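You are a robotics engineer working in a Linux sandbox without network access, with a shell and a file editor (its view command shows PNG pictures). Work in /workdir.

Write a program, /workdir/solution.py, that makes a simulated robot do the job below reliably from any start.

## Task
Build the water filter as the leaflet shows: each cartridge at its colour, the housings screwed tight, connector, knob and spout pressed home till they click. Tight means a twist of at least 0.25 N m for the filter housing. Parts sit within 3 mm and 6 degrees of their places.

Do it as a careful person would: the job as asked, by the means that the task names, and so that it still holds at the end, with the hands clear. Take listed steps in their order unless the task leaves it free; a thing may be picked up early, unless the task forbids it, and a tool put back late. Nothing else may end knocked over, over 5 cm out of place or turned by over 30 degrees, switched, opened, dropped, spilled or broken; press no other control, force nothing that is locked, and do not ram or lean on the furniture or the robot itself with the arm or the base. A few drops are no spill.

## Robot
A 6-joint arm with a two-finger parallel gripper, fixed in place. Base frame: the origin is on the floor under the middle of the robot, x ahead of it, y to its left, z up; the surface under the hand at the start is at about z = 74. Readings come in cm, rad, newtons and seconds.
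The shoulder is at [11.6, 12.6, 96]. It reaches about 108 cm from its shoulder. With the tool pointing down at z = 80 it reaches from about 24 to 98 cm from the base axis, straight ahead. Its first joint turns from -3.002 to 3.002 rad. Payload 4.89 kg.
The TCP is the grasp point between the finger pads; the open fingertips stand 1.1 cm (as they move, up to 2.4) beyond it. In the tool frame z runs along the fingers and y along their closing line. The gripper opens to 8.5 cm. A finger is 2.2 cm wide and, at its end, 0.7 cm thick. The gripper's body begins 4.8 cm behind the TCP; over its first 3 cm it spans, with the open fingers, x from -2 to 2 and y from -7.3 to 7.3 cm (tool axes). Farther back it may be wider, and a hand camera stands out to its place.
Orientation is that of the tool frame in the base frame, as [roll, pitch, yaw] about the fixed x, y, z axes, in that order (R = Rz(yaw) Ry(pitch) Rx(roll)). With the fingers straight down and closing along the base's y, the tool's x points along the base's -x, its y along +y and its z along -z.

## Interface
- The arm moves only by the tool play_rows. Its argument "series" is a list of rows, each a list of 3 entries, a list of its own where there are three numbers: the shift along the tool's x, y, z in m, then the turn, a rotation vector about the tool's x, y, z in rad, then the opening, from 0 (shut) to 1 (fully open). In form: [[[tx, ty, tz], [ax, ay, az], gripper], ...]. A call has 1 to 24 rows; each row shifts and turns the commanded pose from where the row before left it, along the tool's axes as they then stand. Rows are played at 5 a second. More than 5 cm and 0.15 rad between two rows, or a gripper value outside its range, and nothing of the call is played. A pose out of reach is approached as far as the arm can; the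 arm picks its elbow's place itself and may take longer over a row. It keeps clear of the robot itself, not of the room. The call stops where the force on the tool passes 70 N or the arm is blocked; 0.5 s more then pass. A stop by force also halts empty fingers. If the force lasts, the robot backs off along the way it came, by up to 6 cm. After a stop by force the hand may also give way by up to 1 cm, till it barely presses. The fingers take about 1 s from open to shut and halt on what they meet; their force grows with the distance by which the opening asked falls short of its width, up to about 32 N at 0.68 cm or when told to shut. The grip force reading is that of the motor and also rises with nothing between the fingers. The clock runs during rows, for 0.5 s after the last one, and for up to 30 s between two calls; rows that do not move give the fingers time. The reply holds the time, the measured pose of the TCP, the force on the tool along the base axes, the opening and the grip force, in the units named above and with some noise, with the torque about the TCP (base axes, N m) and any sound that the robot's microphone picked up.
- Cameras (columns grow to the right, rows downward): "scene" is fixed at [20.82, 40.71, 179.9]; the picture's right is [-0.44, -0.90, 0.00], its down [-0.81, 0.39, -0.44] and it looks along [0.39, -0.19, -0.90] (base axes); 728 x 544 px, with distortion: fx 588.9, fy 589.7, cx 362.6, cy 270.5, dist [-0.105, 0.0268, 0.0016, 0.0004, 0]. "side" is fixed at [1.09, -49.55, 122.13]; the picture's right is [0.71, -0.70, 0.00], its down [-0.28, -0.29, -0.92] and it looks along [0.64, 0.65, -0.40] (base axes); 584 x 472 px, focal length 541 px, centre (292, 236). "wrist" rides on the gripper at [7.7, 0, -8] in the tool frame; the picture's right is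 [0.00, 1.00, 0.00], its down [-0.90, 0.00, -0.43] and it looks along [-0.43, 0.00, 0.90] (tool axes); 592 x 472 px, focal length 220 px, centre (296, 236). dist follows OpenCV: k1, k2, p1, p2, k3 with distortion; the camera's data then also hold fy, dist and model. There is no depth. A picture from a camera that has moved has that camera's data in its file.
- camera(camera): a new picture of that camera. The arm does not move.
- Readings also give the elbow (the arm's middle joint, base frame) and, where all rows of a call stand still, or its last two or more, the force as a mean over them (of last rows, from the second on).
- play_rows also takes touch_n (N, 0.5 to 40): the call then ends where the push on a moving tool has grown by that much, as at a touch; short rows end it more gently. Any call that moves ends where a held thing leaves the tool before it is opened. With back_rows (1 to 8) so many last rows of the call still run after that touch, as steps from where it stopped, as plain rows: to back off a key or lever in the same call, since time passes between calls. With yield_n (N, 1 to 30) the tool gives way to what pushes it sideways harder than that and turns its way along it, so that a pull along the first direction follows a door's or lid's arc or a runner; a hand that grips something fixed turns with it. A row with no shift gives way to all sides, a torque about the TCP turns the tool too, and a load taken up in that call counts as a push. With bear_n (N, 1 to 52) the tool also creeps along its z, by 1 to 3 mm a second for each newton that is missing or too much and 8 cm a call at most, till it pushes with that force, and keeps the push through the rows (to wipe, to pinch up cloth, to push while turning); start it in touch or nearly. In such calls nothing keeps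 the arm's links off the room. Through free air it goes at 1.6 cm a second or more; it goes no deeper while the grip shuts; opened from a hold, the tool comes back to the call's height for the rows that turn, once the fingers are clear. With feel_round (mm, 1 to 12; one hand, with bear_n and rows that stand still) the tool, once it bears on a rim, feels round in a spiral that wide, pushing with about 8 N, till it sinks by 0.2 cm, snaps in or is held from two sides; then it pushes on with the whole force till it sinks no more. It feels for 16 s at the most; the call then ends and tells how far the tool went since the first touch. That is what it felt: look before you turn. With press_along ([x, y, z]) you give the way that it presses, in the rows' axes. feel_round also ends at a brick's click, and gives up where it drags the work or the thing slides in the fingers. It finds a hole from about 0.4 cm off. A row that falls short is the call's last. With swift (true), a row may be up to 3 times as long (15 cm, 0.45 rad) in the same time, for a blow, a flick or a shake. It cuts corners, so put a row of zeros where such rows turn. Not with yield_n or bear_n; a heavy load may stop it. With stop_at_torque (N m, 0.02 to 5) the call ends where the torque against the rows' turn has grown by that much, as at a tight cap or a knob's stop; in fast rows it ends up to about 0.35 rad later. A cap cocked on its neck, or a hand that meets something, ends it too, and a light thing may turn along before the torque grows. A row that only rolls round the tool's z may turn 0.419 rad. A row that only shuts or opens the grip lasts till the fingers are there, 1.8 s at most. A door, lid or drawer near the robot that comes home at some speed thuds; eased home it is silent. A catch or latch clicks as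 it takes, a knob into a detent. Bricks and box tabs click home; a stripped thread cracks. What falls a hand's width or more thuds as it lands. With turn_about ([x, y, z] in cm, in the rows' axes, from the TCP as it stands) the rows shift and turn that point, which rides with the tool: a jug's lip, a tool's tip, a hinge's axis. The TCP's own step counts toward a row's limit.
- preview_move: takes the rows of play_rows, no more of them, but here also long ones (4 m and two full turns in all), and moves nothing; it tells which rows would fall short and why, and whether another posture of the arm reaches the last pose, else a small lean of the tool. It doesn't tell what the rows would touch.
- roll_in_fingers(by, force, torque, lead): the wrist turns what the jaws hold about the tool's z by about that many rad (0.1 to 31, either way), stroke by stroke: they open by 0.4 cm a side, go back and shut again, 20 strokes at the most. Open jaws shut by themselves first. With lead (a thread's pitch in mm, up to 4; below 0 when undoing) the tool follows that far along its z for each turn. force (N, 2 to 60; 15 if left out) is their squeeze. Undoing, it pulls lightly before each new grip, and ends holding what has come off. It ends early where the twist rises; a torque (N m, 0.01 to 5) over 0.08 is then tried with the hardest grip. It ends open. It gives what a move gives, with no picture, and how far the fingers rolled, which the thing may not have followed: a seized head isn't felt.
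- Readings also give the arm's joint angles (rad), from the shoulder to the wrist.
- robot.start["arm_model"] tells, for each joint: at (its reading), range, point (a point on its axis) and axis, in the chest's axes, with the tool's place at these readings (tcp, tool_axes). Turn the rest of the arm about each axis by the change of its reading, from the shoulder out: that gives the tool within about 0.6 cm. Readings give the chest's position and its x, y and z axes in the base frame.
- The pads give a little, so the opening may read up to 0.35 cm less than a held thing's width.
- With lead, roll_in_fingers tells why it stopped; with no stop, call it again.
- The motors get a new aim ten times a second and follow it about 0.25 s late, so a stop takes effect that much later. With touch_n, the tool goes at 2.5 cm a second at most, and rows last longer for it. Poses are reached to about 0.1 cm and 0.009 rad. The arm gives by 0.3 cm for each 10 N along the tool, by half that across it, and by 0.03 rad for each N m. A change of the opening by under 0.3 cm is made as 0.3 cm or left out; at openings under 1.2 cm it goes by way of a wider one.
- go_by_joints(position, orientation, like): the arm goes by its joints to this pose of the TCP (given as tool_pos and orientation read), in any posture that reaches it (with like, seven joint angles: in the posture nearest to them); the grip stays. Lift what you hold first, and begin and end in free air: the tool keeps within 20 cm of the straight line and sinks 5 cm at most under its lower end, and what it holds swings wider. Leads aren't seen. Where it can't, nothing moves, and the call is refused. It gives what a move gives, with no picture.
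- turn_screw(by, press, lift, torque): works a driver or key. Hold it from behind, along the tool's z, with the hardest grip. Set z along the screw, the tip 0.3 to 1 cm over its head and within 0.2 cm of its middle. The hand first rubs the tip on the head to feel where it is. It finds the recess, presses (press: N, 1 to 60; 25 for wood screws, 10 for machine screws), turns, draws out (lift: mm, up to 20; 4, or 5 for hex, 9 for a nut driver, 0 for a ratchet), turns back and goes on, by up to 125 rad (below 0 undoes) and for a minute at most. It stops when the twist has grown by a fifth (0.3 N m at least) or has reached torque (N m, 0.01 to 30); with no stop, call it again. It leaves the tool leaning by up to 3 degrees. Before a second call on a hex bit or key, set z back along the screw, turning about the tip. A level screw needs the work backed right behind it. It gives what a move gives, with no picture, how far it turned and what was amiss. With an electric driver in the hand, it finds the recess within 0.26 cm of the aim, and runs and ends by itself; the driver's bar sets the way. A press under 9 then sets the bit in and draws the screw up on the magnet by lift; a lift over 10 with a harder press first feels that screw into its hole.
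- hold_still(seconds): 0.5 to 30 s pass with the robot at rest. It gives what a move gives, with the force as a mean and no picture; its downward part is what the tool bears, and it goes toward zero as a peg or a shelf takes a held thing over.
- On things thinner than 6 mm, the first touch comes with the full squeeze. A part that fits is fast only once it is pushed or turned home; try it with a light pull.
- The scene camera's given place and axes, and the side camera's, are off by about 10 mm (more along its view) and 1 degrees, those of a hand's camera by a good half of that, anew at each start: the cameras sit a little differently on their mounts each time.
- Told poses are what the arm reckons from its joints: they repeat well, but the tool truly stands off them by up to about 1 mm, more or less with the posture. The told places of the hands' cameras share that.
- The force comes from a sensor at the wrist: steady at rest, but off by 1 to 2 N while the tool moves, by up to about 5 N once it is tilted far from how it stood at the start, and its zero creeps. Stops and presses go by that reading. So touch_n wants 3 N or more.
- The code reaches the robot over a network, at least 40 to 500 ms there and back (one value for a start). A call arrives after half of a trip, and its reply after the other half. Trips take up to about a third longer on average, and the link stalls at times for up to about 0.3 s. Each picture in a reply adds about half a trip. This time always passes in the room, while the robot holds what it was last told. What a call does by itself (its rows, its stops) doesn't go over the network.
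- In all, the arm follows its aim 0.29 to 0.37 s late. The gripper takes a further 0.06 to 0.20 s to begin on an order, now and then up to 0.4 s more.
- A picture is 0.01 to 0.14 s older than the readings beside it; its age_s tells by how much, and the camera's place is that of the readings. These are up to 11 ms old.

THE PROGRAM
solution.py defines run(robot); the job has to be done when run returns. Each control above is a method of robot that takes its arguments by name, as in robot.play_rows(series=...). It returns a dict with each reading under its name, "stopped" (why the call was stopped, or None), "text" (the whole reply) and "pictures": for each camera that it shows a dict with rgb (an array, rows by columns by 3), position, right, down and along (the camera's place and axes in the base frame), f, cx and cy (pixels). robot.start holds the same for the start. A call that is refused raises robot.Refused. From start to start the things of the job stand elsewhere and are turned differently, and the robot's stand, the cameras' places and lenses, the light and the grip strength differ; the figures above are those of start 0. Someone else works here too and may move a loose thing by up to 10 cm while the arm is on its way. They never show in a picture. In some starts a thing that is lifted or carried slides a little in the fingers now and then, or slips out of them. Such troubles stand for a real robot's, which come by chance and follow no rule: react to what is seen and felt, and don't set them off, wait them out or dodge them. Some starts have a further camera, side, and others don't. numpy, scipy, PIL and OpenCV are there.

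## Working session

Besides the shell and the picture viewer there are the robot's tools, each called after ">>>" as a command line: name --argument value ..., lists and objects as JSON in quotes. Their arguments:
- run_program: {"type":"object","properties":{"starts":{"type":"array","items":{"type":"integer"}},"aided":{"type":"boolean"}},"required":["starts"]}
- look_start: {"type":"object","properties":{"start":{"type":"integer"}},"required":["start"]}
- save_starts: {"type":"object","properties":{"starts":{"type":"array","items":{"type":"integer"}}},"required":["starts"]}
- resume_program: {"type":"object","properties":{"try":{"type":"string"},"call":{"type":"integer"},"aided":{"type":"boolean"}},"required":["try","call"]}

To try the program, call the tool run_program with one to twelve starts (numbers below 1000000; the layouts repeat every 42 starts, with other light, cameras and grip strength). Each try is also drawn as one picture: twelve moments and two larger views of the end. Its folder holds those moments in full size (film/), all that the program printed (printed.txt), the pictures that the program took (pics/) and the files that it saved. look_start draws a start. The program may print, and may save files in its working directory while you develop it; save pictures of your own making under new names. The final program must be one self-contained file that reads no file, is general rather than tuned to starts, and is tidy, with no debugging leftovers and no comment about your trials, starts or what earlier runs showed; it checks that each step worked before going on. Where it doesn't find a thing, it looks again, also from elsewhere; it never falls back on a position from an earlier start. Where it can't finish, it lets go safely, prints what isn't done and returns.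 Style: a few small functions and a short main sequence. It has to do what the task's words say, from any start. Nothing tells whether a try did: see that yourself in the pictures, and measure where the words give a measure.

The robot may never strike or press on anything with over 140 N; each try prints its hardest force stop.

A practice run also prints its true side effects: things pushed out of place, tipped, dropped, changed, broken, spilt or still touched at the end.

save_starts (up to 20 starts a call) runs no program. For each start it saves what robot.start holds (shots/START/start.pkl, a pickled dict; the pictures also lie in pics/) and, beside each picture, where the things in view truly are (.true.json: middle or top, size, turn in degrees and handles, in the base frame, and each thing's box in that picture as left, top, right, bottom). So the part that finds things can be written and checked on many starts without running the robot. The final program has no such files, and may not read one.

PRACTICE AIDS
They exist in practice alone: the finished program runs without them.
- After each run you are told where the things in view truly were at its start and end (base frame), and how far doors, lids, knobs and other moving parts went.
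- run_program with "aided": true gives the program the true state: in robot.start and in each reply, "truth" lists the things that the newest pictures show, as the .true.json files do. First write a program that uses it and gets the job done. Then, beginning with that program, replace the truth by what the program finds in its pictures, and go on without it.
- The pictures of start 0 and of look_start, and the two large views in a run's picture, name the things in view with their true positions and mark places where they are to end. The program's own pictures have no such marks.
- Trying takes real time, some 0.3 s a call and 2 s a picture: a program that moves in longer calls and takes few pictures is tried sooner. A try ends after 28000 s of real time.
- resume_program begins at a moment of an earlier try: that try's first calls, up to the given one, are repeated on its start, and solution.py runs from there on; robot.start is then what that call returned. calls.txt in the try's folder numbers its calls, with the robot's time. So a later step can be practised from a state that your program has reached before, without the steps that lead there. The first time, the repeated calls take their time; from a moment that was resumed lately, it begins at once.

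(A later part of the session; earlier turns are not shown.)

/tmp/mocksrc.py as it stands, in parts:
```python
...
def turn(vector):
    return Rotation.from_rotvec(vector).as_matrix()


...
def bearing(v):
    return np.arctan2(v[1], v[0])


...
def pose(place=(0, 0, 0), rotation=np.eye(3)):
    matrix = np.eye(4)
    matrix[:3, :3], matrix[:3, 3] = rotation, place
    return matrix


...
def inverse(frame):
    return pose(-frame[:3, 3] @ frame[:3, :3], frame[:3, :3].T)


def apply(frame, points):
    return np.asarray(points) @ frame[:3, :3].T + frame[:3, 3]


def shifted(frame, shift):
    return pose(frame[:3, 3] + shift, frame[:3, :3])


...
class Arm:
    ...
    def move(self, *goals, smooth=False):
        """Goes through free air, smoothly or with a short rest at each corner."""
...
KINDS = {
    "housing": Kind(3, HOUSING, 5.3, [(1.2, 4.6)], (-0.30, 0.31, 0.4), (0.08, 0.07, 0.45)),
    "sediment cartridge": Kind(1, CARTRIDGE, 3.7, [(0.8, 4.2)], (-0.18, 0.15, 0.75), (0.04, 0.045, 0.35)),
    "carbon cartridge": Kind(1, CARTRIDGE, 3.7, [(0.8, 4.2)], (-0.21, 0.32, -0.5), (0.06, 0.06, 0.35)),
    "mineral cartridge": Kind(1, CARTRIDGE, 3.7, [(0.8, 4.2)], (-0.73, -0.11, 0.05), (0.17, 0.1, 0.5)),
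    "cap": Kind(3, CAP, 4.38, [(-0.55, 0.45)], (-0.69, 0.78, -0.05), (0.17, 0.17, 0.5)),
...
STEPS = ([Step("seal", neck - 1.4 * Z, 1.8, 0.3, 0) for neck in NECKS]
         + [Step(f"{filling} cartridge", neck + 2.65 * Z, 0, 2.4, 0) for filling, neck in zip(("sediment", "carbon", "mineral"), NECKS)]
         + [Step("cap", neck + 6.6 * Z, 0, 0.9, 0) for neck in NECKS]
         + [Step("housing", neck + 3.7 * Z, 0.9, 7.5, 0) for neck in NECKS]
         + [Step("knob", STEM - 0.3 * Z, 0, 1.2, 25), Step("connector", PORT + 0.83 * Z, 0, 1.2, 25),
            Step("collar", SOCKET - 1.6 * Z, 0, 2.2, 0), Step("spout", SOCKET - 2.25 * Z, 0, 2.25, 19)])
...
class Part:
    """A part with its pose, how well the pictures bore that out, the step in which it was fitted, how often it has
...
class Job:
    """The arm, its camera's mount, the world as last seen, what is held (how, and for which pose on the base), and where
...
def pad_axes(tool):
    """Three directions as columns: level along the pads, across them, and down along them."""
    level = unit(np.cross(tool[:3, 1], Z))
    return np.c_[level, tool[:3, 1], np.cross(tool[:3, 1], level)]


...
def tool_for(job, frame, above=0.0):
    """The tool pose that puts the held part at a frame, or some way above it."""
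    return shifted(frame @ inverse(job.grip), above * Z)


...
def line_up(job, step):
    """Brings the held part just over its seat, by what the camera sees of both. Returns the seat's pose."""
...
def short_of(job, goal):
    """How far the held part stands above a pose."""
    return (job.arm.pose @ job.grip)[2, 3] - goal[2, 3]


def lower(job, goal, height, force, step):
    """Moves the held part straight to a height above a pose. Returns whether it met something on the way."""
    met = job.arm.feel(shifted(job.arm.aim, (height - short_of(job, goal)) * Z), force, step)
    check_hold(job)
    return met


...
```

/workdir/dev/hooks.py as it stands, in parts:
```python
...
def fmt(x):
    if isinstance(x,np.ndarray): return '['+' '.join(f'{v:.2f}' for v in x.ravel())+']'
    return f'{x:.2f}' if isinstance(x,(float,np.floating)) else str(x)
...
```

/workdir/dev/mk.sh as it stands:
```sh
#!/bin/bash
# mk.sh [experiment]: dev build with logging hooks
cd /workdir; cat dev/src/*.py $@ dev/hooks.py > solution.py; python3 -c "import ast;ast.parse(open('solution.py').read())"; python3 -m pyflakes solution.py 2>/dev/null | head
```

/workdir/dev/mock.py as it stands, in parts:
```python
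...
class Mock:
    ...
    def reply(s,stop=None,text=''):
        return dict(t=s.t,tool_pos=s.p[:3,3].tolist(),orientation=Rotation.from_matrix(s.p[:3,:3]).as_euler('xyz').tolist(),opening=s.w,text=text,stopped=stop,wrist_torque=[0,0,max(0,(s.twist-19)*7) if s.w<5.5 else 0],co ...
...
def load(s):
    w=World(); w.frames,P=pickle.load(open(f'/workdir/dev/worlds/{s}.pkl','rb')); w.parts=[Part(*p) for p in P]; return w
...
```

```bash
cd /workdir; cat dev/src/10_geometry.py; cat dev/hooks.py; cat lg.sh; wc dev/src/*.py; cat dev/m94.py
```

```text
"""Builds the water filter: seals, cartridges, caps, housings, knob, connector, collar, spout.

Lengths are in cm, angles in rad and forces in N. A pose is a 4 x 4 matrix in the robot's base frame.
"""
from collections import namedtuple
from functools import lru_cache
from itertools import islice, product

import cv2
import numpy as np
from scipy import ndimage
from scipy.spatial.transform import Rotation

X, Y, Z = np.eye(3)
TABLE = 74.0
BOARD = 1.0


class Setback(Exception):
    """A step went wrong in a way that another attempt may mend."""


# ---------------------------------------------------------------- geometry

def unit(v):
    return v / (np.linalg.norm(v, axis=-1, keepdims=True) + 1e-12)


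def turn(vector):
    return Rotation.from_rotvec(vector).as_matrix()


def turn_vector(rotation):
    return Rotation.from_matrix(rotation).as_rotvec()


def heading(angle):
    return np.array([np.cos(angle), np.sin(angle), 0.0])


def bearing(v):
    return np.arctan2(v[1], v[0])


def level_distance(a, b):
    return np.linalg.norm((a - b)[..., :2], axis=-1)


def angle_between(a, b):
    return np.arccos(np.clip(unit(a) @ unit(b), -1, 1))


def pose(place=(0, 0, 0), rotation=np.eye(3)):
    matrix = np.eye(4)
    matrix[:3, :3], matrix[:3, 3] = rotation, place
    return matrix


FLIP = pose(rotation=np.diag([1.0, -1.0, -1.0]))


def inverse(frame):
    return pose(-frame[:3, 3] @ frame[:3, :3], frame[:3, :3].T)


def apply(frame, points):
    return np.asarray(points) @ frame[:3, :3].T + frame[:3, 3]


def shifted(frame, shift):
    return pose(frame[:3, 3] + shift, frame[:3, :3])


def swing(a, b):
    """The smallest rotation that takes direction a to direction b."""
    normal = np.cross(a, b)
    if np.linalg.norm(normal) < 1e-6:
        normal = np.cross(a, [0.6, 0.8, 0.01])
    return turn(unit(normal) * angle_between(a, b))


def along(place, axis):
    return pose(place, swing(Z, axis))


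def between(a, b, share):
    rotation = a[:3, :3] @ turn(share * turn_vector(a[:3, :3].T @ b[:3, :3]))
    return pose(a[:3, 3] + share * (b[:3, 3] - a[:3, 3]), rotation)


def hand_down(yaw, lean=0.0):
    """Tool axes with the fingers down, the camera facing the bearing yaw and the fingers leaning that way."""
    return turn(yaw * Z) @ turn(-lean * Y) @ np.diag([-1.0, 1.0, -1.0])


import pickle, time, traceback, functools
np.set_printoptions(suppress=True, linewidth=200)
LOG=open('log.txt','w'); JOB=[None]; SHOT=[0]; TAG=['']; CAM=[{}]
def fmt(x):
    if isinstance(x,np.ndarray): return '['+' '.join(f'{v:.2f}' for v in x.ravel())+']'
    return f'{x:.2f}' if isinstance(x,(float,np.floating)) else str(x)
def log(*a): print(*map(fmt,a),file=LOG,flush=True)
def now(): return JOB[0].arm.reply['t']
def loc(p): return apply(inverse(JOB[0].world.frames['base']),p)
def deg(a,b): return float(np.degrees(angle_between(a,b)))
TRUE={'housing':'filter housing','seal':'housing seal','spout':'filter spout'}
def true_of(part):
    L=[t for t in CAM[0].get('truth') or [] if TRUE.get(part.name,part.name) in t['name']]
    if not L: return ''
    c=apply(part.pose,[0,-2.8,8]) if part.name=='spout' else part.place
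    t=min(L,key=lambda t:np.linalg.norm(np.array(t['centre'])-c))
    return 'err'+fmt((c-t['centre'])@JOB[0].world.frames['base'][:3,:3])+f" t{deg(part.axis,Z):.0f}/{t['tilt']}"
def wrap(name,after=None,before=None,cls=None):
    f=getattr(cls,name) if cls else globals()[name]
    @functools.wraps(f)
    def g(*a,**k):
        old=TAG[0]
        if not cls: TAG[0]=name
        pre=before(*a,**k) if before else None
        try: r=f(*a,**k)
        except Exception as e:
            if not getattr(e,'told',0): e.told=1; log(now(),'SETBACK',name,e if isinstance(e,Setback) else traceback.format_exc()); print(int(now()),'' if isinstance(e,Setback) else 'BUG',str(e)[:70])
            raise
        finally: TAG[0]=old
        if after: after(r,pre,*a,**k)
        return r
    setattr(cls,name,g) if cls else globals().__setitem__(name,g)
def saved(v,pre,job):
    SHOT[0]+=1; p=dict(CAM[0]['pictures']['wrist']); p['rgb']=cv2.imencode('.png',p['rgb'])[1]
    w=job.world
    pickle.dump(dict(pic=p,mount=job.mount,tool=job.arm.pose,opening=job.arm.opening,truth=CAM[0].get('truth'),new=1,t=now(),frames=w.frames,
        parts=[(q.name,q.pose,bool(q.fitted)) for q in w.parts],held=job.held and (w.parts.index(job.held),job.grip)),open(f'v{SHOT[0]:03d}_{TAG[0]}.pkl','wb'))
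HELD=[None,0]
ERR=open('err.txt','w')
def played(r,pre,arm,poses,**k):
    print(arm.reply['t'],TAG[0],len(poses),*k,bool(r),fmt(poses[-1][:3,3]-pre[:3,3]),fmt(arm.pose[:3,3]-poses[-1][:3,3]),(turn_vector(arm.pose[:3,:3]@poses[-1][:3,:3].T)*1000).round(0),file=ERR,flush=True)
    job=JOB[0]; CAM[0]=dict(CAM[0],truth=arm.reply.get('truth'))
    if job and job.held and arm.reply.get('truth'):
        part=job.held; c=apply(arm.pose@job.grip,[0,-2.8,8] if part.name=='spout' else [0,0,0]); L=[t for t in arm.reply['truth'] if TRUE.get(part.name,part.name) in t['name']]
        if L:
            t=min(L,key=lambda t:np.linalg.norm(np.array(t['centre'])-c)); q=apply(inverse(arm.pose),np.array(t['centre']))
            if HELD[0] is part and np.linalg.norm(q-HELD[1])>0.3: log(arm.reply['t'],'SLID',TAG[0],part.name,q-HELD[1],'tilt',t['tilt'],'/',deg((arm.pose@job.grip)[:3,2],Z),'w',arm.opening,'down',-arm.pose[2,:3])
            HELD[:]=part,q
    elif job and not job.held: HELD[0]=None
    if k and (r or 'touch_n' not in k or TAG[0] in('insert',)) or r:
        p=arm.reply; extra=[l[:(28 if "changed by as much" in l else 150)] for l in p['text'].split('\n') if l and not l.startswith(('t:','tool_pos','orient','contact','wrist_t','opening','gripper_f','joint','elbow','chest','mean f'))]
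        log('   ',p['t'],TAG[0],*[f'{a[:5]}={b}' for a,b in k.items() if a!='press_along'],'at',loc(arm.pose[:3,3]),'F',np.array(p['contact_force']),'Tz',p['wrist_torque'][2],'w',p['opening'],*extra)
wrap('__init__',lambda r,p,job,robot:JOB.__setitem__(0,job),cls=Job); wrap('snap',saved,cls=Job); wrap('play',played,lambda arm,*a,**k:arm.aim,cls=Arm)
wrap('calibrate',lambda r,p,job,*a:log(now(),'cal',r[1],job.mount[:3,3]))
wrap('take_stock',lambda r,p,job:log(now(),'stock',job.mount[:3,3],list(job.world.frames),*[f'{q.name[:4]}{q.score:.2f}' for q in job.world.parts]))
wrap('inspect',lambda r,p,job,part,*a:log(now(),f'#{SHOT[0]} inspect',part.name,bool(r),part.score,loc(part.place),'moved',part.place-p,true_of(part)),lambda job,part,*a:part.place.copy())
wrap('plan_grasp',lambda g,p,w,part,st:log(now(),'grasp',round(time.process_time()-p),'s cost',g.cost,*([] if g.tool is None else ['slant',np.degrees(np.arctan2(g.grip[0,2],-g.grip[2,2])),'lean',deg(g.tool[:3,2],-Z),'gap',g.gap,'seats',g.seats,'roll',roll_of(g.tool)])),lambda *a:time.process_time())
wrap('pick',lambda r,p,job,g,v:log(now(),'picked w',job.arm.opening,'f',job.arm.reply['gripper_force'],job.grip[:3,3]-g.grip[:3,3]))
SCORE=[0]
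def ex(name,guess,views,*a,_f=examine,**k):
    r=_f(name,guess,views,*a,**k); SCORE.append(r); return r
examine=ex
def fg(r,p,job,view): log(now(),f'#{SHOT[0]} inhand',SCORE[p[1]].score,max(q.score for q in SCORE[p[1]+1:]),job.grip[:3,3]-p[0][:3,3],'deg',deg(job.grip[:3,2],p[0][:3,2]),true_of(job.held))
wrap('follow_grip',fg,lambda job,view:(job.grip.copy(),len(SCORE)))
MATCH=[0]
def ft(*a,_f=fit,**k):
    r=_f(*a,**k); MATCH[0]=r[1]; return r
fit=ft
wrap('follow_base',lambda r,p,job,*a,**k:log(now(),'base',float(MATCH[0]),(inverse(p)@job.world.frames['base'])[:3,3],np.degrees(bearing((inverse(p)@job.world.frames['base'])[:3,0]))),lambda job,*a,**k:job.world.frames['base'])
wrap('insert',lambda r,p,job,st,goal,sp:log(now(),'inserted' if r else 'NOT INSERTED','short',short_of(job,goal),((job.arm.pose@job.grip)[:3,3]-goal[:3,3])[:2]))
wrap('sits_right',lambda r,p,job,st,part,v:log(now(),f'#{SHOT[0]}','SITS' if r else 'SITS NOT',st.name,SCORE[-1].score,loc(SCORE[-1].place)-st.home,"deg",deg(SCORE[-1].axis,Z),true_of(part)))
wrap('fit_part',lambda r,p,job,st:log(now(),'DONE',st.name,true_of([q for q in job.world.parts if q.fitted is st][0]),'\n'))
wrap('tap_in',lambda r,p,job,st,goal:log(now(),'tapped in' if r else 'NOT TAPPED IN','short',short_of(job,goal),((job.arm.pose@job.grip)[:3,3]-goal[:3,3])@pad_axes(job.arm.pose)))
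wrap('insert_spout',lambda r,p,job,st,goal:log(now(),'inserted' if r else 'NOT INSERTED','short',short_of(job,goal)))
def newfound(r,p,w,*a,**k):
    if JOB[0].surveys>1 or len(a)>3:
        for q in w.parts:
            if q not in p: log(now(),f'#{SHOT[0]} found',q.name,q.score,loc(q.place),true_of(q))
        log(now(),'missing',[n for n in KINDS if w.missing(n)],'cpu',int(time.process_time()))
wrap('find_parts',newfound,lambda w,*a,**k:list(w.parts))
wrap('plan_nudge',lambda r,p,w,part:log(now(),'nudgeplan',*([] if r is None else [loc(apply(r[0],tip_depth(0)*Z)),r[1]@w.frames['base'][:3,:3],'lean',deg(r[0][:3,2],-Z)])))
for n in ('audit','draw_out','put_aside','find_base','survey','search_near','search_everywhere','refind_base','recover','set_down','screw','drop_seal','line_up','let_go','find_loose','fetch','ease_seal','nudge','poke','take','withdraw'):
    wrap(n,None,(lambda n:lambda *a,**k:log(now(),n) if n not in('find_loose','take','poke','fetch','let_go','line_up','draw_out') else None)(n))
_run=run
class Spy:
    def __init__(s,r): s.r=r
    def __getattr__(s,n): return getattr(s.r,n)
    def camera(s,**k): CAM[0]=s.r.camera(**k); return CAM[0]
def run(robot):
    robot=Spy(robot)
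    try: _run(robot); print('end',int(now()),'cpu',int(time.process_time()))
    except Exception: log(traceback.format_exc()); print(traceback.format_exc()[-300:])
#!/bin/bash
# lg.sh run start from to : compact log between sim times
awk -v a=$3 -v b=$4 '$1+0>=a && $1+0<=b' runs/$1_start$2/log.txt | grep -v -E "^[0-9.]+ base 0.[5-9]|^$" | sed 's/stopped in row [0-9]*: the force.*/STOP/; s/the tool went since the first touch/went/; s/stopped in row [0-9]*: it sank.*/SANK/; s/stopped in row [0-9]*: the torque.*/TORQ/' | cut -c1-${5:-150}
    93    292   2321 dev/src/10_geometry.py
   147    887   6869 dev/src/20_arm.py
   150   1056   8236 dev/src/30_vision.py
   240   1850  14105 dev/src/35_shapes.py
    59    431   3507 dev/src/40_find.py
   320   2446  18426 dev/src/45_world.py
   238   2096  14838 dev/src/50_plan.py
   272   1802  14558 dev/src/60_look.py
   408   2326  17894 dev/src/70_work.py
  1927  13186 100754 total
from off import *
import types
def job_of(v,part,grip):
    return types.SimpleNamespace(arm=types.SimpleNamespace(pose=v.tool,opening=v.opening),held=part,grip=grip)
fs=sorted(glob.glob('../runs/024_start*/v*line_up.pkl')); L=[]
for f in fs:
    d=pickle.load(open(f,'rb'))
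    if d['held'] and d['parts'][d['held'][0]][0]=='spout': L.append(f)
ang=np.arange(-10,10.1,1.25)
for f in L[int(sys.argv[1])::2]:
    v=loadv(f); d=v.d; w=worldof(v); v.table=table_tint(w,v); g=d['held'][1]
    T=[t for t in v.truth or [] if t['name']=='filter spout']
    if not T or abs(g[1,0])>.5 and '235' not in f and int(f[17:20])>227: continue
    P=v.tool@g; level=pad_axes(v.tool)[:,0]; sc=[]; al=[]
    pinch=apply(v.tool,(tip_depth(v.opening)-1)*Z); arm_=pinch[2]-apply(P,[0,-2.8,8])[2]
    for e in ang:
        G=pose(pinch,turn(np.radians(e)*v.tool[:3,1]))@pose(-pinch)@P; p=Part('spout',G)
        r=examine('spout',p.pose,[v],slack=grip_slack(job_of(v,p,g)),reaches=(5,4,3,2,1.5)); sc.append(r)
    b=best_of(sc); tilt=lambda r:np.degrees(np.arcsin(r.axis@level))
    print(f[17:25],'side' if abs(g[1,0])<.5 else 'std ','T%2d c%5.2f'%(T[0]['tilt'],(np.array(T[0]['centre'])-apply(P,[0,-2.8,8]))@level),'mid %5.1f best %5.1f'%(tilt(sc[8]),tilt(b)),' '.join('%2d'%(100*s.score) for s in sc),flush=True)
```

```bash
cd /workdir; for s in 235 226 228; do echo == $s; t=$(grep TESTDROP runs/024_start$s/log.txt | cut -d' ' -f1); ./lg.sh 024 $s $t 99999 170 | grep -v "^ *$" | head -70; done; grep -n "SPOUT\b\|spout" dev/src/35_shapes.py
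```

```text
== 235
1133.80 SLID line_up spout [13.04 8.63 9.48] tilt 105 / 0.08 w 3.12 down [0.47 -0.00 0.88]
1133.80 TESTDROP spout [11.98 1.22 25.91]
1133.80 recover
1135.70 SLID recover spout [0.29 0.04 0.12] tilt 105 / 0.08 w 0.00 down [0.47 -0.00 0.88]
1138.20 search_near
1147.00 audit
1147.00 refind_base
1187.20 #140 inspect spout True 0.62 [1.51 -0.26 4.66] moved [0.07 0.20 -0.36] err[0.00 0.15 -0.00] t104/105
1187.20 grasp 3 s cost 30.79 slant 90.00 lean 15.05 gap 1.50 seats False roll -0.51
1199.70 picked w 1.15 f 37.40 [-0.06 0.00 -0.03]
1202.00 set_down
1205.50 #142 inhand 0.57 0.69 [-0.02 0.01 -0.02] deg 1.54 err[-0.17 -0.05 -0.08] t92/91
    1210.90 set_down touch=3 at [-2.77 -19.04 2.98] F [0.00 0.20 -1.50] Tz 0.01 w 1.15 STOP
1219.10 #144 inspect spout True 0.56 [-13.26 -19.51 0.70] moved [0.01 -0.05 0.06] err[-0.08 -0.01 -0.08] t90/91
1219.10 grasp 4 s cost 20.34 slant -57.00 lean 32.97 gap 1.50 seats True roll 1.43
1236.00 picked w 1.15 f 37.90 [-0.03 0.00 0.01]
1243.90 #146 inhand 0.45 0.52 [-0.05 -0.05 0.12] deg 0.71 err[0.07 0.14 -0.15] t1/1
1248.40 #147 inhand 0.55 0.57 [0.01 -0.01 -0.04] deg 0.14 err[0.02 0.09 -0.12] t0/2
    1255.00 tap_in touch=5 at [11.98 -0.46 16.41] F [2.90 1.00 -1.70] Tz -0.08 w 1.15 STOP
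    1258.40 tap_in touch=5 at [11.97 -0.68 16.42] F [2.90 1.00 -2.20] Tz -0.07 w 1.15 STOP
    1261.70 tap_in touch=5 at [12.00 -0.33 16.43] F [2.60 0.70 -1.70] Tz -0.05 w 1.15 STOP
    1264.90 tap_in touch=5 at [12.14 -0.53 16.44] F [2.50 1.00 -2.20] Tz -0.06 w 1.15 STOP
    1268.30 tap_in touch=5 at [11.89 -0.62 16.42] F [3.00 0.80 -1.40] Tz -0.08 w 1.15 STOP
    1271.70 tap_in touch=5 at [12.09 -0.39 16.42] F [1.80 1.10 -1.70] Tz -0.08 w 1.15 STOP
    1275.10 tap_in touch=5 at [11.89 -0.39 16.39] F [2.60 0.90 -2.30] Tz -0.06 w 1.15 STOP
    1278.50 tap_in touch=5 at [12.02 -0.75 16.42] F [2.20 1.30 -2.30] Tz -0.10 w 1.15 STOP
    1281.80 tap_in touch=5 at [11.95 -0.19 16.40] F [2.30 1.30 -1.60] Tz -0.10 w 1.15 STOP
    1285.20 tap_in touch=5 at [12.13 -0.77 16.42] F [2.40 0.70 -2.20] Tz -0.05 w 1.15 STOP
    1288.60 tap_in touch=5 at [11.92 -0.75 16.46] F [2.30 1.30 -1.40] Tz -0.10 w 1.15 STOP
    1292.00 tap_in touch=5 at [12.12 -0.21 16.38] F [2.60 0.90 -1.40] Tz -0.06 w 1.15 STOP
    1295.20 tap_in touch=5 at [11.87 -0.28 16.41] F [2.70 0.90 -2.10] Tz -0.06 w 1.15 STOP
    1298.50 tap_in touch=5 at [12.19 -0.46 16.41] F [2.40 1.00 -2.30] Tz -0.07 w 1.15 STOP
    1301.80 tap_in touch=5 at [11.74 -0.48 16.41] F [2.20 0.50 -1.80] Tz 0.00 w 1.15 STOP
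1305.80 tapped in short 1.38 [-0.39 -0.11 -1.38]
    1307.30 insert_spout touch=5 at [12.09 -0.92 15.38] F [1.70 1.00 -2.10] Tz -0.08 w 1.15 STOP
1307.30 NOT INSERTED short 1.17
1311.60 #148 inhand 0.43 0.54 [-0.17 0.02 -0.08] deg 0.21 err[0.04 0.44 0.06] t0/7
1316.00 #149 inhand 0.45 0.50 [0.05 -0.00 -0.08] deg 0.51 err[0.05 0.46 0.04] t0/7
1316.00 refind_base
    1333.50 tap_in touch=5 at [11.92 -0.48 16.40] F [2.30 1.20 -2.10] Tz -0.10 w 1.15 STOP
1337.60 tapped in short 1.38 [-0.16 -0.06 -1.38]
    1338.90 insert_spout touch=5 at [12.02 -0.57 15.40] F [2.10 0.90 -1.20] Tz -0.06 w 1.15 STOP
1338.90 NOT INSERTED short 1.37
1343.00 #152 inhand 0.47 0.56 [0.10 -0.01 -0.18] deg 1.05 err[0.11 0.58 -0.03] t1/8
1347.20 #153 inhand 0.44 0.56 [0.01 -0.02 -0.00] deg 0.07 err[0.03 0.24 -0.03] t0/7
1347.20 refind_base
    1365.60 tap_in touch=5 at [12.19 -0.47 16.40] F [2.50 0.80 -2.60] Tz -0.04 w 1.15 STOP
    1369.00 tap_in touch=5 at [12.12 -0.63 16.39] F [2.50 0.80 -2.50] Tz -0.06 w 1.15 STOP
    1372.30 tap_in touch=5 at [12.16 -0.29 16.40] F [2.90 1.10 -2.30] Tz -0.06 w 1.15 STOP
    1375.80 tap_in touch=5 at [12.32 -0.51 16.40] F [1.80 1.20 -2.10] Tz -0.12 w 1.15 STOP
    1379.20 tap_in touch=5 at [12.04 -0.61 16.42] F [1.80 1.00 -1.40] Tz -0.04 w 1.15 STOP
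    1382.70 tap_in touch=5 at [12.27 -0.38 16.37] F [2.40 1.20 -2.80] Tz -0.09 w 1.12 STOP
    1386.10 tap_in touch=5 at [12.04 -0.35 16.40] F [2.50 1.10 -2.10] Tz -0.07 w 1.12 STOP
1390.20 tapped in short 1.44 [-0.36 0.03 -1.44]
    1391.40 insert_spout touch=5 at [12.13 -0.86 15.41] F [2.70 1.20 -2.00] Tz -0.06 w 1.12 STOP
1391.40 NOT INSERTED short 1.44
1393.30 SETBACK fit_part the spout did not go home
1393.30 recover
1397.30 #156 inhand 0.48 0.54 [-0.06 0.04 -0.03] deg 0.22 err[0.06 0.42 0.09] t0/7
1401.70 #157 inhand 0.43 0.45 [0.02 0.01 0.11] deg 0.46 err[0.09 0.41 0.00] t1/7
1401.70 refind_base
    1419.20 tap_in touch=5 at [12.20 -0.42 16.36] F [2.20 1.40 -2.90] Tz -0.08 w 1.12 STOP
1423.30 tapped in short 1.41 [-0.05 0.07 -1.41]
    1424.60 insert_spout touch=5 at [12.10 -0.62 15.37] F [2.90 1.20 -1.80] Tz -0.09 w 1.12 STOP
1424.60 NOT INSERTED short 1.40
1428.70 #160 inhand 0.60 0.59 [0.06 0.04 -0.12] deg 0.67 err[0.07 0.49 -0.05] t1/9
1433.00 #161 inhand 0.58 0.54 [0.31 -0.01 -0.36] deg 2.47 err[0.06 0.30 -0.15] t3/9
1433.00 refind_base
    1450.70 tap_in touch=5 at [12.18 -0.46 16.47] F [2.00 1.40 -0.90] Tz -0.10 w 1.12 STOP
    1454.00 tap_in touch=5 at [12.20 -0.57 16.48] F [3.20 1.30 -1.40] Tz -0.11 w 1.12 STOP
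== 226
1322.90 SLID line_up spout [9.72 -8.76 9.89] tilt 92 / 1.23 w 3.13 down [0.48 -0.01 0.88]
1322.90 TESTDROP spout [23.53 3.11 18.42]
1322.90 recover
1327.20 search_near
1335.80 #165 found spout 0.58 [24.54 4.26 1.92] err[-0.03 0.05 -0.14] t92/92
1335.80 missing [] cpu 267
1335.80 audit
1335.80 refind_base
1376.40 #169 inspect spout True 0.54 [24.66 4.34 1.88] moved [0.05 -0.08 -0.02] err[-0.02 0.07 -0.04] t92/92
1376.40 grasp 3 s cost 32.60 slant -90.00 lean 8.26 gap 1.50 seats False roll 2.05
1391.70 picked w 1.12 f 33.80 [0.01 0.00 0.01]
1394.00 set_down
1401.80 #171 inhand 0.54 0.57 [0.02 0.04 -0.09] deg 0.42 err[0.07 -0.03 -0.07] t90/90
    1407.20 set_down touch=3 at [-10.14 -21.62 3.07] F [0.20 -0.50 0.00] Tz 0.01 w 1.12 STOP
1414.80 #173 inspect spout True 0.53 [-2.15 -28.40 0.66] moved [-0.01 0.16 -0.09] err[0.02 -0.06 -0.12] t90/91
1414.80 grasp 3 s cost 20.73 slant -57.00 lean 33.02 gap 1.50 seats True roll -0.16
1426.70 picked w 1.16 f 33.60 [-0.05 0.00 0.00]
1434.40 #175 inhand 0.57 0.56 [0.03 -0.01 0.11] deg 0.41 err[-0.28 0.02 -0.08] t0/1
1438.80 #176 inhand 0.54 0.56 [0.05 0.02 -0.07] deg 0.45 err[-0.23 0.07 -0.14] t0/1
    1445.20 tap_in touch=5 at [14.13 1.61 16.53] F [-1.30 -0.10 3.80] Tz -0.19 w 1.16 STOP
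    1448.50 tap_in touch=5 at [14.29 1.52 16.53] F [-1.70 -0.70 3.80] Tz -0.19 w 1.16 STOP
    1452.00 tap_in touch=5 at [13.98 1.59 16.51] F [-1.60 -0.20 3.70] Tz -0.18 w 1.16 STOP
    1455.20 tap_in touch=5 at [14.13 1.69 16.54] F [-1.70 -0.60 4.10] Tz -0.17 w 1.16 STOP
    1458.70 tap_in touch=5 at [14.19 1.43 16.52] F [-1.50 -0.90 3.40] Tz -0.20 w 1.16 STOP
    1462.00 tap_in touch=5 at [14.06 1.68 16.50] F [-1.60 -0.10 4.20] Tz -0.17 w 1.16 STOP
    1465.30 tap_in touch=5 at [14.03 1.47 16.53] F [-1.80 -0.50 4.00] Tz -0.20 w 1.16 STOP
    1468.80 tap_in touch=5 at [14.47 1.56 16.54] F [-1.60 -0.30 4.20] Tz -0.16 w 1.16 STOP
1473.00 tapped in short 1.44 [0.30 -0.01 -1.44]
1478.00 SETBACK insert_spout the spout stands loose in its socket
1478.00 recover
1490.20 #178 inspect spout True 0.75 [11.95 1.54 2.93] moved [-0.05 0.03 -0.22] err[0.03 0.00 -0.11] t3/3
1490.20 grasp 8 s cost 7.46 slant -28.00 lean 28.82 gap 1.50 seats True roll -1.67
    1505.10 pick at [13.44 2.03 17.69] F [-5.50 -2.10 3.40] Tz -0.02 w 3.37 heard: snap stops so far: 1, the hardest at 70 N STOP
1505.10 SETBACK pick a move was cut short (STOP
1505.10 recover
1524.10 #181 inspect spout True 0.77 [12.10 1.64 2.75] moved [0.08 -0.16 -0.18] err[0.12 0.01 -0.12] t0/0
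1524.10 grasp 9 s cost 7.40 slant -28.00 lean 27.68 gap 1.50 seats True roll -1.66
    1543.50 pick touch=4 at [13.03 1.47 14.53] F [-1.40 -3.50 0.40] Tz 0.00 w 3.33 stops so far: 1, the hardest at 70 N STOP
1543.50 SETBACK pick the spout has something in the way of the fingers
1543.50 recover
1557.80 #184 inspect spout True 0.32 [10.72 2.48 2.46] moved [0.97 1.29 -0.28] err[-0.11 -1.02 -0.42] t5/0
1557.80 grasp 8 s cost 7.62 slant -35.00 lean 29.69 gap 1.50 seats True roll 2.04
    1572.10 pick at [11.23 2.39 20.52] F [-1.80 -4.00 18.90] Tz 0.05 w 2.75 stops so far: 1, the hardest at 70 N
1572.10 SETBACK pick a move was cut short (the arm fell short)
1572.10 recover
    1573.20 recover at [11.23 2.39 20.51] F [-1.50 -4.40 19.00] Tz 0.02 w 2.75 stops so far: 1, the hardest at 70 N
    1575.30 recover at [11.22 2.29 20.60] F [-1.00 -0.60 0.30] Tz -0.03 w 3.81 stops so far: 1, the hardest at 70 N
    1576.40 recover at [11.26 2.35 22.72] F [0.00 -0.80 -1.70] Tz 0.02 w 3.77 stops so far: 1, the hardest at 70 N
1585.50 #186 inspect spout True 0.32 [9.42 2.67 2.74] moved [0.31 1.28 0.28] err[-0.87 -0.95 -0.21] t12/0
1585.50 grasp 8 s cost 7.21 slant -35.00 lean 23.14 gap 1.50 seats True roll 1.84
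    1601.30 pick at [11.08 2.52 19.09] F [-3.00 0.70 -0.80] Tz -0.02 w 3.37 stops so far: 2, the hardest at 70 N STOP
1601.30 SETBACK pick a move was cut short (STOP
1601.30 recover
1614.80 #189 inspect spout True 0.39 [8.86 2.97 2.72] moved [0.36 0.53 -0.01] err[-1.24 -0.72 -0.25] t15/0
1614.80 grasp 8 s cost 7.07 slant -35.00 lean 20.72 gap 1.50 seats True roll 1.74
    1630.40 pick at [11.04 2.92 18.89] F [0.30 -0.20 -1.40] Tz 0.02 w 3.60 stops so far: 3, the hardest at 70 N STOP
1630.40 SETBACK pick a move was cut short (STOP
1630.40 recover
1642.30 #192 inspect spout True 0.32 [8.22 2.04 3.14] moved [-0.87 0.72 0.42] err[-1.50 -1.17 -0.10] t16/0
1642.30 grasp 8 s cost 7.03 slant -35.00 lean 19.01 gap 1.50 seats True roll 1.79
    1658.60 pick at [10.74 2.58 19.20] F [-3.00 -0.10 -0.20] Tz -0.03 w 2.75 stops so far: 4, the hardest at 70 N STOP
1658.60 SETBACK pick a move was cut short (STOP
1658.60 recover
1670.00 #195 inspect spout True 0.38 [8.28 2.25 3.04] moved [0.21 -0.08 -0.10] err[-1.44 -1.10 -0.15] t15/0
1670.00 grasp 8 s cost 7.07 slant -35.00 lean 19.59 gap 1.50 seats True roll 1.84
    1689.90 pick touch=4 at [10.47 2.05 16.00] F [-2.70 3.30 1.60] Tz 0.00 w 2.99 stops so far: 4, the hardest at 70 N STOP
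1689.90 SETBACK pick the spout has something in the way of the fingers
1689.90 recover
1701.80 #198 inspect spout True 0.36 [8.16 1.45 3.21] moved [-0.78 0.20 0.17] err[-1.66 -1.49 -0.15] t16/0
1701.80 grasp 8 s cost 7.57 slant -35.00 lean 19.10 gap 1.50 seats True roll 1.79
== 228
1109.20 SLID line_up spout [11.81 1.73 10.12] tilt 107 / 0.34 w 3.15 down [0.47 -0.00 0.88]
1109.20 TESTDROP spout [14.12 0.71 25.89]
1109.20 recover
1112.90 search_near
1119.90 audit
1119.90 refind_base
1158.10 #154 inspect spout True 0.52 [10.90 1.13 5.10] moved [0.05 -0.01 -0.35] err[-0.03 0.11 -0.25] t107/107
1158.10 grasp 2 s cost 12.86 slant -50.00 lean 57.11 gap 1.50 seats True roll -2.81
1173.30 picked w 1.15 f 31.60 [-0.01 0.00 0.02]
1182.40 #156 inhand 0.42 0.49 [-0.13 0.02 0.37] deg 1.97 err[-0.34 -0.06 -0.21] t2/1
1186.10 #157 inhand 0.50 0.53 [-0.06 -0.00 0.08] deg 0.48 err[-0.41 -0.03 -0.24] t0/3
    1191.80 tap_in touch=5 at [13.21 1.61 16.53] F [-0.30 2.70 1.80] Tz 0.03 w 1.15 STOP
    1194.80 tap_in touch=5 at [13.30 1.55 16.52] F [-0.30 3.30 2.00] Tz 0.03 w 1.15 STOP
    1197.80 tap_in touch=5 at [13.00 1.60 16.53] F [0.10 2.70 1.60] Tz 0.06 w 1.15 STOP
    1200.80 tap_in touch=5 at [13.31 1.76 16.52] F [-0.30 3.20 1.40] Tz 0.04 w 1.15 STOP
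    1203.80 tap_in touch=5 at [13.23 1.43 16.54] F [-0.20 2.80 1.70] Tz 0.04 w 1.15 STOP
    1206.80 tap_in touch=5 at [13.19 1.75 16.52] F [-0.30 2.90 1.60] Tz 0.05 w 1.15 STOP
    1209.90 tap_in touch=5 at [13.02 1.45 16.54] F [-0.10 2.90 2.10] Tz 0.05 w 1.15 STOP
    1213.00 tap_in touch=5 at [13.54 1.57 16.53] F [-0.30 2.90 2.00] Tz 0.04 w 1.15 STOP
    1216.10 tap_in touch=5 at [12.86 1.63 16.50] F [-0.50 2.70 1.70] Tz 0.01 w 1.15 STOP
    1219.00 tap_in touch=5 at [13.43 1.64 16.56] F [0.10 2.70 1.80] Tz 0.05 w 1.15 STOP
    1222.10 tap_in touch=5 at [13.41 1.55 16.53] F [0.10 3.00 2.00] Tz 0.07 w 1.15 STOP
    1225.10 tap_in touch=5 at [12.97 1.68 16.52] F [-0.20 2.50 1.80] Tz 0.03 w 1.15 STOP
    1228.10 tap_in touch=5 at [12.97 1.41 16.51] F [0.40 2.80 2.20] Tz 0.11 w 1.15 STOP
    1231.20 tap_in touch=5 at [13.15 1.94 16.54] F [0.00 2.90 2.10] Tz 0.06 w 1.15 STOP
    1234.20 tap_in touch=5 at [13.19 1.28 16.55] F [-0.20 2.90 2.00] Tz 0.04 w 1.15 STOP
    1237.30 tap_in touch=5 at [13.64 1.73 16.54] F [0.20 3.00 1.70] Tz 0.07 w 1.15 STOP
    1240.30 tap_in touch=5 at [13.60 1.46 16.53] F [0.00 2.70 1.80] Tz 0.06 w 1.15 STOP
    1243.30 tap_in touch=5 at [12.75 1.67 16.50] F [0.10 2.60 2.20] Tz 0.06 w 1.15 STOP
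    1246.20 tap_in touch=5 at [12.81 1.45 16.53] F [0.20 2.80 1.80] Tz 0.08 w 1.15 STOP
    1249.40 tap_in touch=5 at [13.32 1.89 16.54] F [0.50 2.90 1.10] Tz 0.10 w 1.15 STOP
    1252.50 tap_in touch=5 at [13.41 1.36 16.53] F [0.20 3.10 1.50] Tz 0.08 w 1.15 STOP
    1255.60 tap_in touch=5 at [13.00 1.81 16.53] F [0.20 3.10 1.60] Tz 0.07 w 1.15 STOP
    1258.60 tap_in touch=5 at [13.06 1.30 16.53] F [0.00 2.90 1.60] Tz 0.06 w 1.15 STOP
1262.20 tapped in short 1.35 [-0.55 -0.04 -1.35]
    1263.60 insert_spout touch=5 at [13.69 1.61 15.54] F [0.30 2.40 2.10] Tz 0.08 w 1.15 STOP
1266.40 SETBACK insert_spout the spout stands loose in its socket
1266.40 recover
1275.20 search_near
1284.50 #163 inspect spout False 0.52 [11.98 1.60 3.15] moved [0.00 0.00 0.00] err[0.75 11.73 10.37] t0/91
1318.50 #165 inspect spout True 0.65 [19.76 -12.17 0.66] moved [-0.01 -0.03 -0.17] err[0.09 0.02 -0.12] t90/91
1318.50 grasp 4 s cost 30.38 slant -90.00 lean 0.02 gap 1.50 seats False roll -1.51
1331.90 picked w 1.15 f 31.70 [-0.02 0.00 -0.01]
1334.90 set_down
1338.10 #167 inhand 0.44 0.50 [-0.01 0.05 0.05] deg 0.47 err[-0.06 -0.09 -0.27] t90/91
    1343.00 set_down touch=3 at [10.00 -19.93 2.67] F [1.70 0.20 0.80] Tz 0.04 w 1.15 STOP
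1349.70 #169 inspect spout True 0.67 [9.12 -30.43 0.71] moved [-0.02 -0.00 0.10] err[-0.04 -0.13 -0.12] t90/91
1349.70 grasp 2 s cost 13.22 slant -57.00 lean 33.01 gap 1.50 seats True roll -0.10
1359.20 picked w 1.15 f 31.60 [0.05 0.00 -0.04]
1366.70 #171 inhand 0.58 0.58 [0.05 0.04 0.03] deg 0.12 err[-0.15 -0.05 -0.31] t0/1
1370.60 #172 inhand 0.52 0.61 [0.05 0.07 -0.16] deg 0.92 err[-0.21 -0.03 -0.24] t1/1
    1376.50 tap_in touch=5 at [14.16 1.62 16.35] F [-0.20 2.90 2.10] Tz 0.05 w 1.15 STOP
    1379.40 tap_in touch=5 at [14.17 1.60 16.35] F [0.10 3.30 1.80] Tz 0.08 w 1.15 STOP
1383.00 tapped in short 1.33 [0.13 -0.00 -1.33]
1387.30 SETBACK insert_spout the spout stands loose in its socket
1387.30 recover
1396.30 #174 inspect spout True 0.43 [11.71 1.69 2.81] moved [0.07 0.28 -0.34] err[-1.34 0.03 -0.16] t3/3
1396.30 grasp 2 s cost 2.55 slant -28.00 lean 30.02 gap 1.50 seats True roll 0.11
1407.10 picked w 1.15 f 31.80 [0.14 0.00 -0.06]
1411.50 #176 inhand 0.30 0.45 [0.06 -0.05 -0.02] deg 0.20 err[-0.05 -0.03 -0.20] t0/1
1416.10 #177 inhand 0.50 0.46 [-0.18 -0.03 0.03] deg 0.75 err[0.01 0.01 -0.24] t1/1
1423.00 tapped in short 1.34 [0.03 0.07 -1.34]
    1428.30 insert_spout touch=19 at [11.89 1.41 15.97] F [6.50 3.70 -1.40] Tz 0.00 w 1.15 heard: snap STOP
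1428.30 inserted short -0.05
1431.10 DONE spout err[0.05 -0.06 -0.13] t0/0 
1431.10 withdraw
188:    "spout board": (Wire(*border(23, 24, BOARD, -1)),
200:SPOUT = Tube(SPOUT_LINE, 0.565, [(Lathe([(1.75, 4.05, 0.76)]), 0 * Y), (Lathe([(11.35, 12.58, 0.66)], spacing=0.15), -5.6 * Y)])
223:    "spout": Kind(1, SPOUT, 1.16, [(11.2, 14.0), (9.8, 11.3)], (-0.15, 0.16, 0.2), (0.1, 0.12, 0.7)),
226:SHINY = ("collar", "spout")
237:            Step("collar", SOCKET - 1.6 * Z, 0, 2.2, 0), Step("spout", SOCKET - 2.25 * Z, 0, 2.25, 19)])
```

```bash
cd /workdir; for f in runs/02[124]_start*/log.txt; do awk -v f=$f '/tapped in short/{s=$0; getline; a=$0; getline; b=$0; if (a ~ /insert_spout touch=5/) {print substr(f,6,12), s; print "   ", substr(a,1,80); print "   ", substr(b,1,110)}}' $f; done | grep -v "^$" | head -90; grep -c "tap_in touch" runs/022_start*/log.txt | tr '\n' ' '; sed -n 196,202p dev/src/35_shapes.py; grep -n "SOCKET" dev/src/35_shapes.py
```

```text
021_start99/ 760.00 tapped in short 1.39 [-0.26 -0.08 -1.39]
        761.40 insert_spout touch=5 at [9.65 1.64 15.70] F [1.00 0.20 3.50] Tz -0.07
    761.40 NOT INSERTED short 1.39
021_start99/ 777.90 tapped in short 1.40 [-0.26 -0.01 -1.40]
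        779.30 insert_spout touch=5 at [9.64 1.67 15.65] F [1.60 0.30 3.30] Tz -0.12
    779.30 NOT INSERTED short 1.36
021_start99/ 817.80 tapped in short 1.33 [-0.38 -0.09 -1.33]
        819.10 insert_spout touch=5 at [9.54 1.63 15.56] F [1.80 0.30 3.40] Tz -0.18
    819.10 NOT INSERTED short 1.32
021_start99/ 837.60 tapped in short 1.40 [-0.16 -0.20 -1.40]
        839.00 insert_spout touch=5 at [9.76 1.49 15.51] F [1.70 0.30 3.20] Tz -0.17
    839.00 NOT INSERTED short 1.36
021_start99/ 876.30 tapped in short 1.38 [-0.37 -0.02 -1.38]
        877.60 insert_spout touch=5 at [9.54 1.60 15.45] F [2.10 -0.30 3.30] Tz -0.1
    877.60 NOT INSERTED short 1.32
021_start99/ 916.00 tapped in short 1.33 [-0.40 0.03 -1.33]
        917.40 insert_spout touch=5 at [9.49 1.68 15.38] F [2.10 -0.30 3.90] Tz -0.1
    917.40 NOT INSERTED short 1.34
024_start228 1262.20 tapped in short 1.35 [-0.55 -0.04 -1.35]
        1263.60 insert_spout touch=5 at [13.69 1.61 15.54] F [0.30 2.40 2.10] Tz 0.0
    1266.40 SETBACK insert_spout the spout stands loose in its socket
024_start235 1305.80 tapped in short 1.38 [-0.39 -0.11 -1.38]
        1307.30 insert_spout touch=5 at [12.09 -0.92 15.38] F [1.70 1.00 -2.10] Tz -
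    1307.30 NOT INSERTED short 1.17
024_start235 1337.60 tapped in short 1.38 [-0.16 -0.06 -1.38]
        1338.90 insert_spout touch=5 at [12.02 -0.57 15.40] F [2.10 0.90 -1.20] Tz -
    1338.90 NOT INSERTED short 1.37
024_start235 1390.20 tapped in short 1.44 [-0.36 0.03 -1.44]
        1391.40 insert_spout touch=5 at [12.13 -0.86 15.41] F [2.70 1.20 -2.00] Tz -
    1391.40 NOT INSERTED short 1.44
024_start235 1423.30 tapped in short 1.41 [-0.05 0.07 -1.41]
        1424.60 insert_spout touch=5 at [12.10 -0.62 15.37] F [2.90 1.20 -1.80] Tz -
    1424.60 NOT INSERTED short 1.40
024_start235 1474.90 tapped in short 1.51 [-0.40 -0.01 -1.51]
        1476.20 insert_spout touch=5 at [12.18 -0.83 15.45] F [2.90 1.20 -1.60] Tz -
    1476.20 NOT INSERTED short 1.50
024_start235 1506.10 tapped in short 1.39 [-0.16 0.05 -1.39]
        1507.40 insert_spout touch=5 at [12.03 -0.56 15.39] F [2.50 1.60 -2.30] Tz -
    1507.40 NOT INSERTED short 1.31
024_start235 1661.00 tapped in short 1.38 [-0.49 -0.05 -1.38]
        1662.30 insert_spout touch=5 at [12.06 -0.96 15.55] F [2.60 1.10 -2.20] Tz -
    1662.30 NOT INSERTED short 1.29
024_start235 1703.00 tapped in short 1.48 [-0.39 -0.05 -1.48]
        1704.30 insert_spout touch=5 at [11.99 -0.86 15.47] F [2.60 0.50 -1.20] Tz -
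    1704.30 NOT INSERTED short 1.47
024_start235 1746.00 tapped in short 1.35 [-0.20 0.10 -1.35]
        1747.20 insert_spout touch=5 at [11.85 -0.75 15.38] F [2.00 1.30 -1.60] Tz -
    1747.20 NOT INSERTED short 1.35
runs/022_start200/log.txt:0 runs/022_start201/log.txt:0 runs/022_start202/log.txt:1 runs/022_start203/log.txt:1 runs/022_start204/log.txt:0 runs/022_start205/log.txt:0 runs/022_start206/log.txt:0 runs/022_start207/log.txt:7 runs/022_start208/log.txt:0 runs/022_start209/log.txt:0 runs/022_start210/log.txt:0 runs/022_start211/log.txt:0 }

SPOUT_LINE = np.array([[0, 0, z] for z in np.arange(3.6, 12.5, 0.3)]
                      + [[0, 2.8 * np.cos(a) - 2.8, 12.6 + 2.8 * np.sin(a)] for a in np.linspace(0, np.pi, 45)])
SPOUT = Tube(SPOUT_LINE, 0.565, [(Lathe([(1.75, 4.05, 0.76)]), 0 * Y), (Lathe([(11.35, 12.58, 0.66)], spacing=0.15), -5.6 * Y)])
SPOUT_BOX = Block([-0.8, -6.3, 0], [0.8, 1.0, 16.1])
HOUSING = Lathe([(-4.9, -3.3, 2.82), (-3.3, 4.75, 2.65)], spacing=0.35)
165:SOCKET = np.array([11.98, 1.6, 5.0])
168:SMALL_RIMS = [rim(PORT, 0.5, 14, 1), rim(PORT, 0.9, 20), rim(SOCKET, 0.6, 20, 1), rim(STEM, 0.35, 10)]
171:            [(Lathe([(DECK - PORT[2], 0, 0.87)], 0.49, 0.2), PORT), (Lathe([(DECK - SOCKET[2], 0, 0.88)], 0.57, 0.2), SOCKET)])
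184:                for place, radius, hole in [(neck, 2.3, 2.0) for neck in NECKS] + [(PORT, 0.9, 0), (SOCKET, 0.9, 0.6), (STEM, 0.35, 0)]]),
237:            Step("collar", SOCKET - 1.6 * Z, 0, 2.2, 0), Step("spout", SOCKET - 2.25 * Z, 0, 2.25, 19)])
```

```bash
cd /workdir; ls dev/x*.py dev/*res* 2>/dev/null; grep -l "pickle.load" dev/x*.py; awk '$0 ~ /124[0-9]\.|123[6-9]\./' runs/024_start235/calls.txt | head -20; head -3 runs/024_start235/calls.txt; ls runs/024_start235 | head -5; ls runs/024_start235/v14[5-7]*; awk '$0 ~ /118[0-6]\./' runs/024_start228/calls.txt
```

```text
dev/x1.py
dev/x2.py
dev/x3.py
dev/x4.py
dev/x5.py
dev/x6.py
580 1236.0 s play_rows
581 1238.2 s play_rows
582 1243.9 s play_rows
583 1244.1 s camera
584 1248.4 s play_rows
585 1248.6 s camera
1 1.2 s play_rows
2 4.3 s play_rows
3 4.5 s camera
calls.txt
err.txt
film
film.png
log.txt
runs/024_start235/v145_pick.pkl
runs/024_start235/v146_line_up.pkl
runs/024_start235/v147_line_up.pkl
618 1181.5 s play_rows
619 1182.4 s play_rows
620 1182.4 s camera
621 1186.1 s play_rows
622 1186.1 s camera
```

```bash
cd /workdir; cat > dev/resume.py <<'EOF'

def restore(robot, path):
    import pickle
    d=pickle.load(open(path,'rb')); job=Job(robot); w=job.world
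    job.mount=d['mount']; w.frames=d['frames']; job.surveys=1
    for name,P,fitted in d['parts']:
        q=Part(name,P,0.7)
        if fitted: q.fitted=min((s for s in STEPS if s.name==name),key=lambda s:np.linalg.norm(apply(w.frames['base'],s.home)-q.place))
        w.parts.append(q)
    job.arm.asked=job.arm.opening
    if d['held']:
        job.held=w.parts[d['held'][0]]; job.grip=d['held'][1]; job.arm.asked=max(KINDS[job.held.name].width-1.2,0)
        rel=inverse(w.frames['base'])@job.arm.pose@job.grip
        job.seat=pose(STEPS[-1].home,turn(round(bearing(rel[:3,0])/(np.pi/2))*np.pi/2*Z))
    return job
def true_drift(job):
    T=[t for t in job.arm.reply.get('truth') or [] if t['name']=='filter spout']
    if not T: return 'none'
    return fmt((np.array(T[0]['centre'])-apply(job.arm.pose@job.grip,[0,-2.8,8]))@pad_axes(job.arm.pose))+' t%s'%T[0]['tilt']
EOF
cat > dev/x7.py <<'EOF'

def run(robot):
    job=restore(robot,'/workdir/runs/024_start235/v146_line_up.pkl'); step=STEPS[-1]; arm=job.arm
    goal=line_up(job,step); ax=pad_axes(arm.pose)
    print('pointing',arm.pose[:3,2]@ax,true_drift(job))
    aside=shifted(goal,ax[:,:2]@[0.3,0.55])
    for force,pace,count in ((3,0.05,5),(3,0.1,5),(5,0.1,5),(5,0.2,5)):
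        for k in range(count):
            above=short_of(job,goal)+0.35
            arm.move(shifted(arm.aim,0.35*Z),tool_for(job,aside,above)); a=true_drift(job); t=arm.reply['t']; f=np.array(arm.reply['contact_force'])
            met=lower(job,goal,step.lead-0.9,force,pace)
            print(force,pace,a,'->',true_drift(job),met,'short %.2f'%short_of(job,goal),fmt((np.array(arm.reply['contact_force'])-f)@ax),'%.1fs'%(arm.reply['t']-t))
EOF
dev/mk.sh dev/resume.py dev/x7.py
```

```text
(no output)
```

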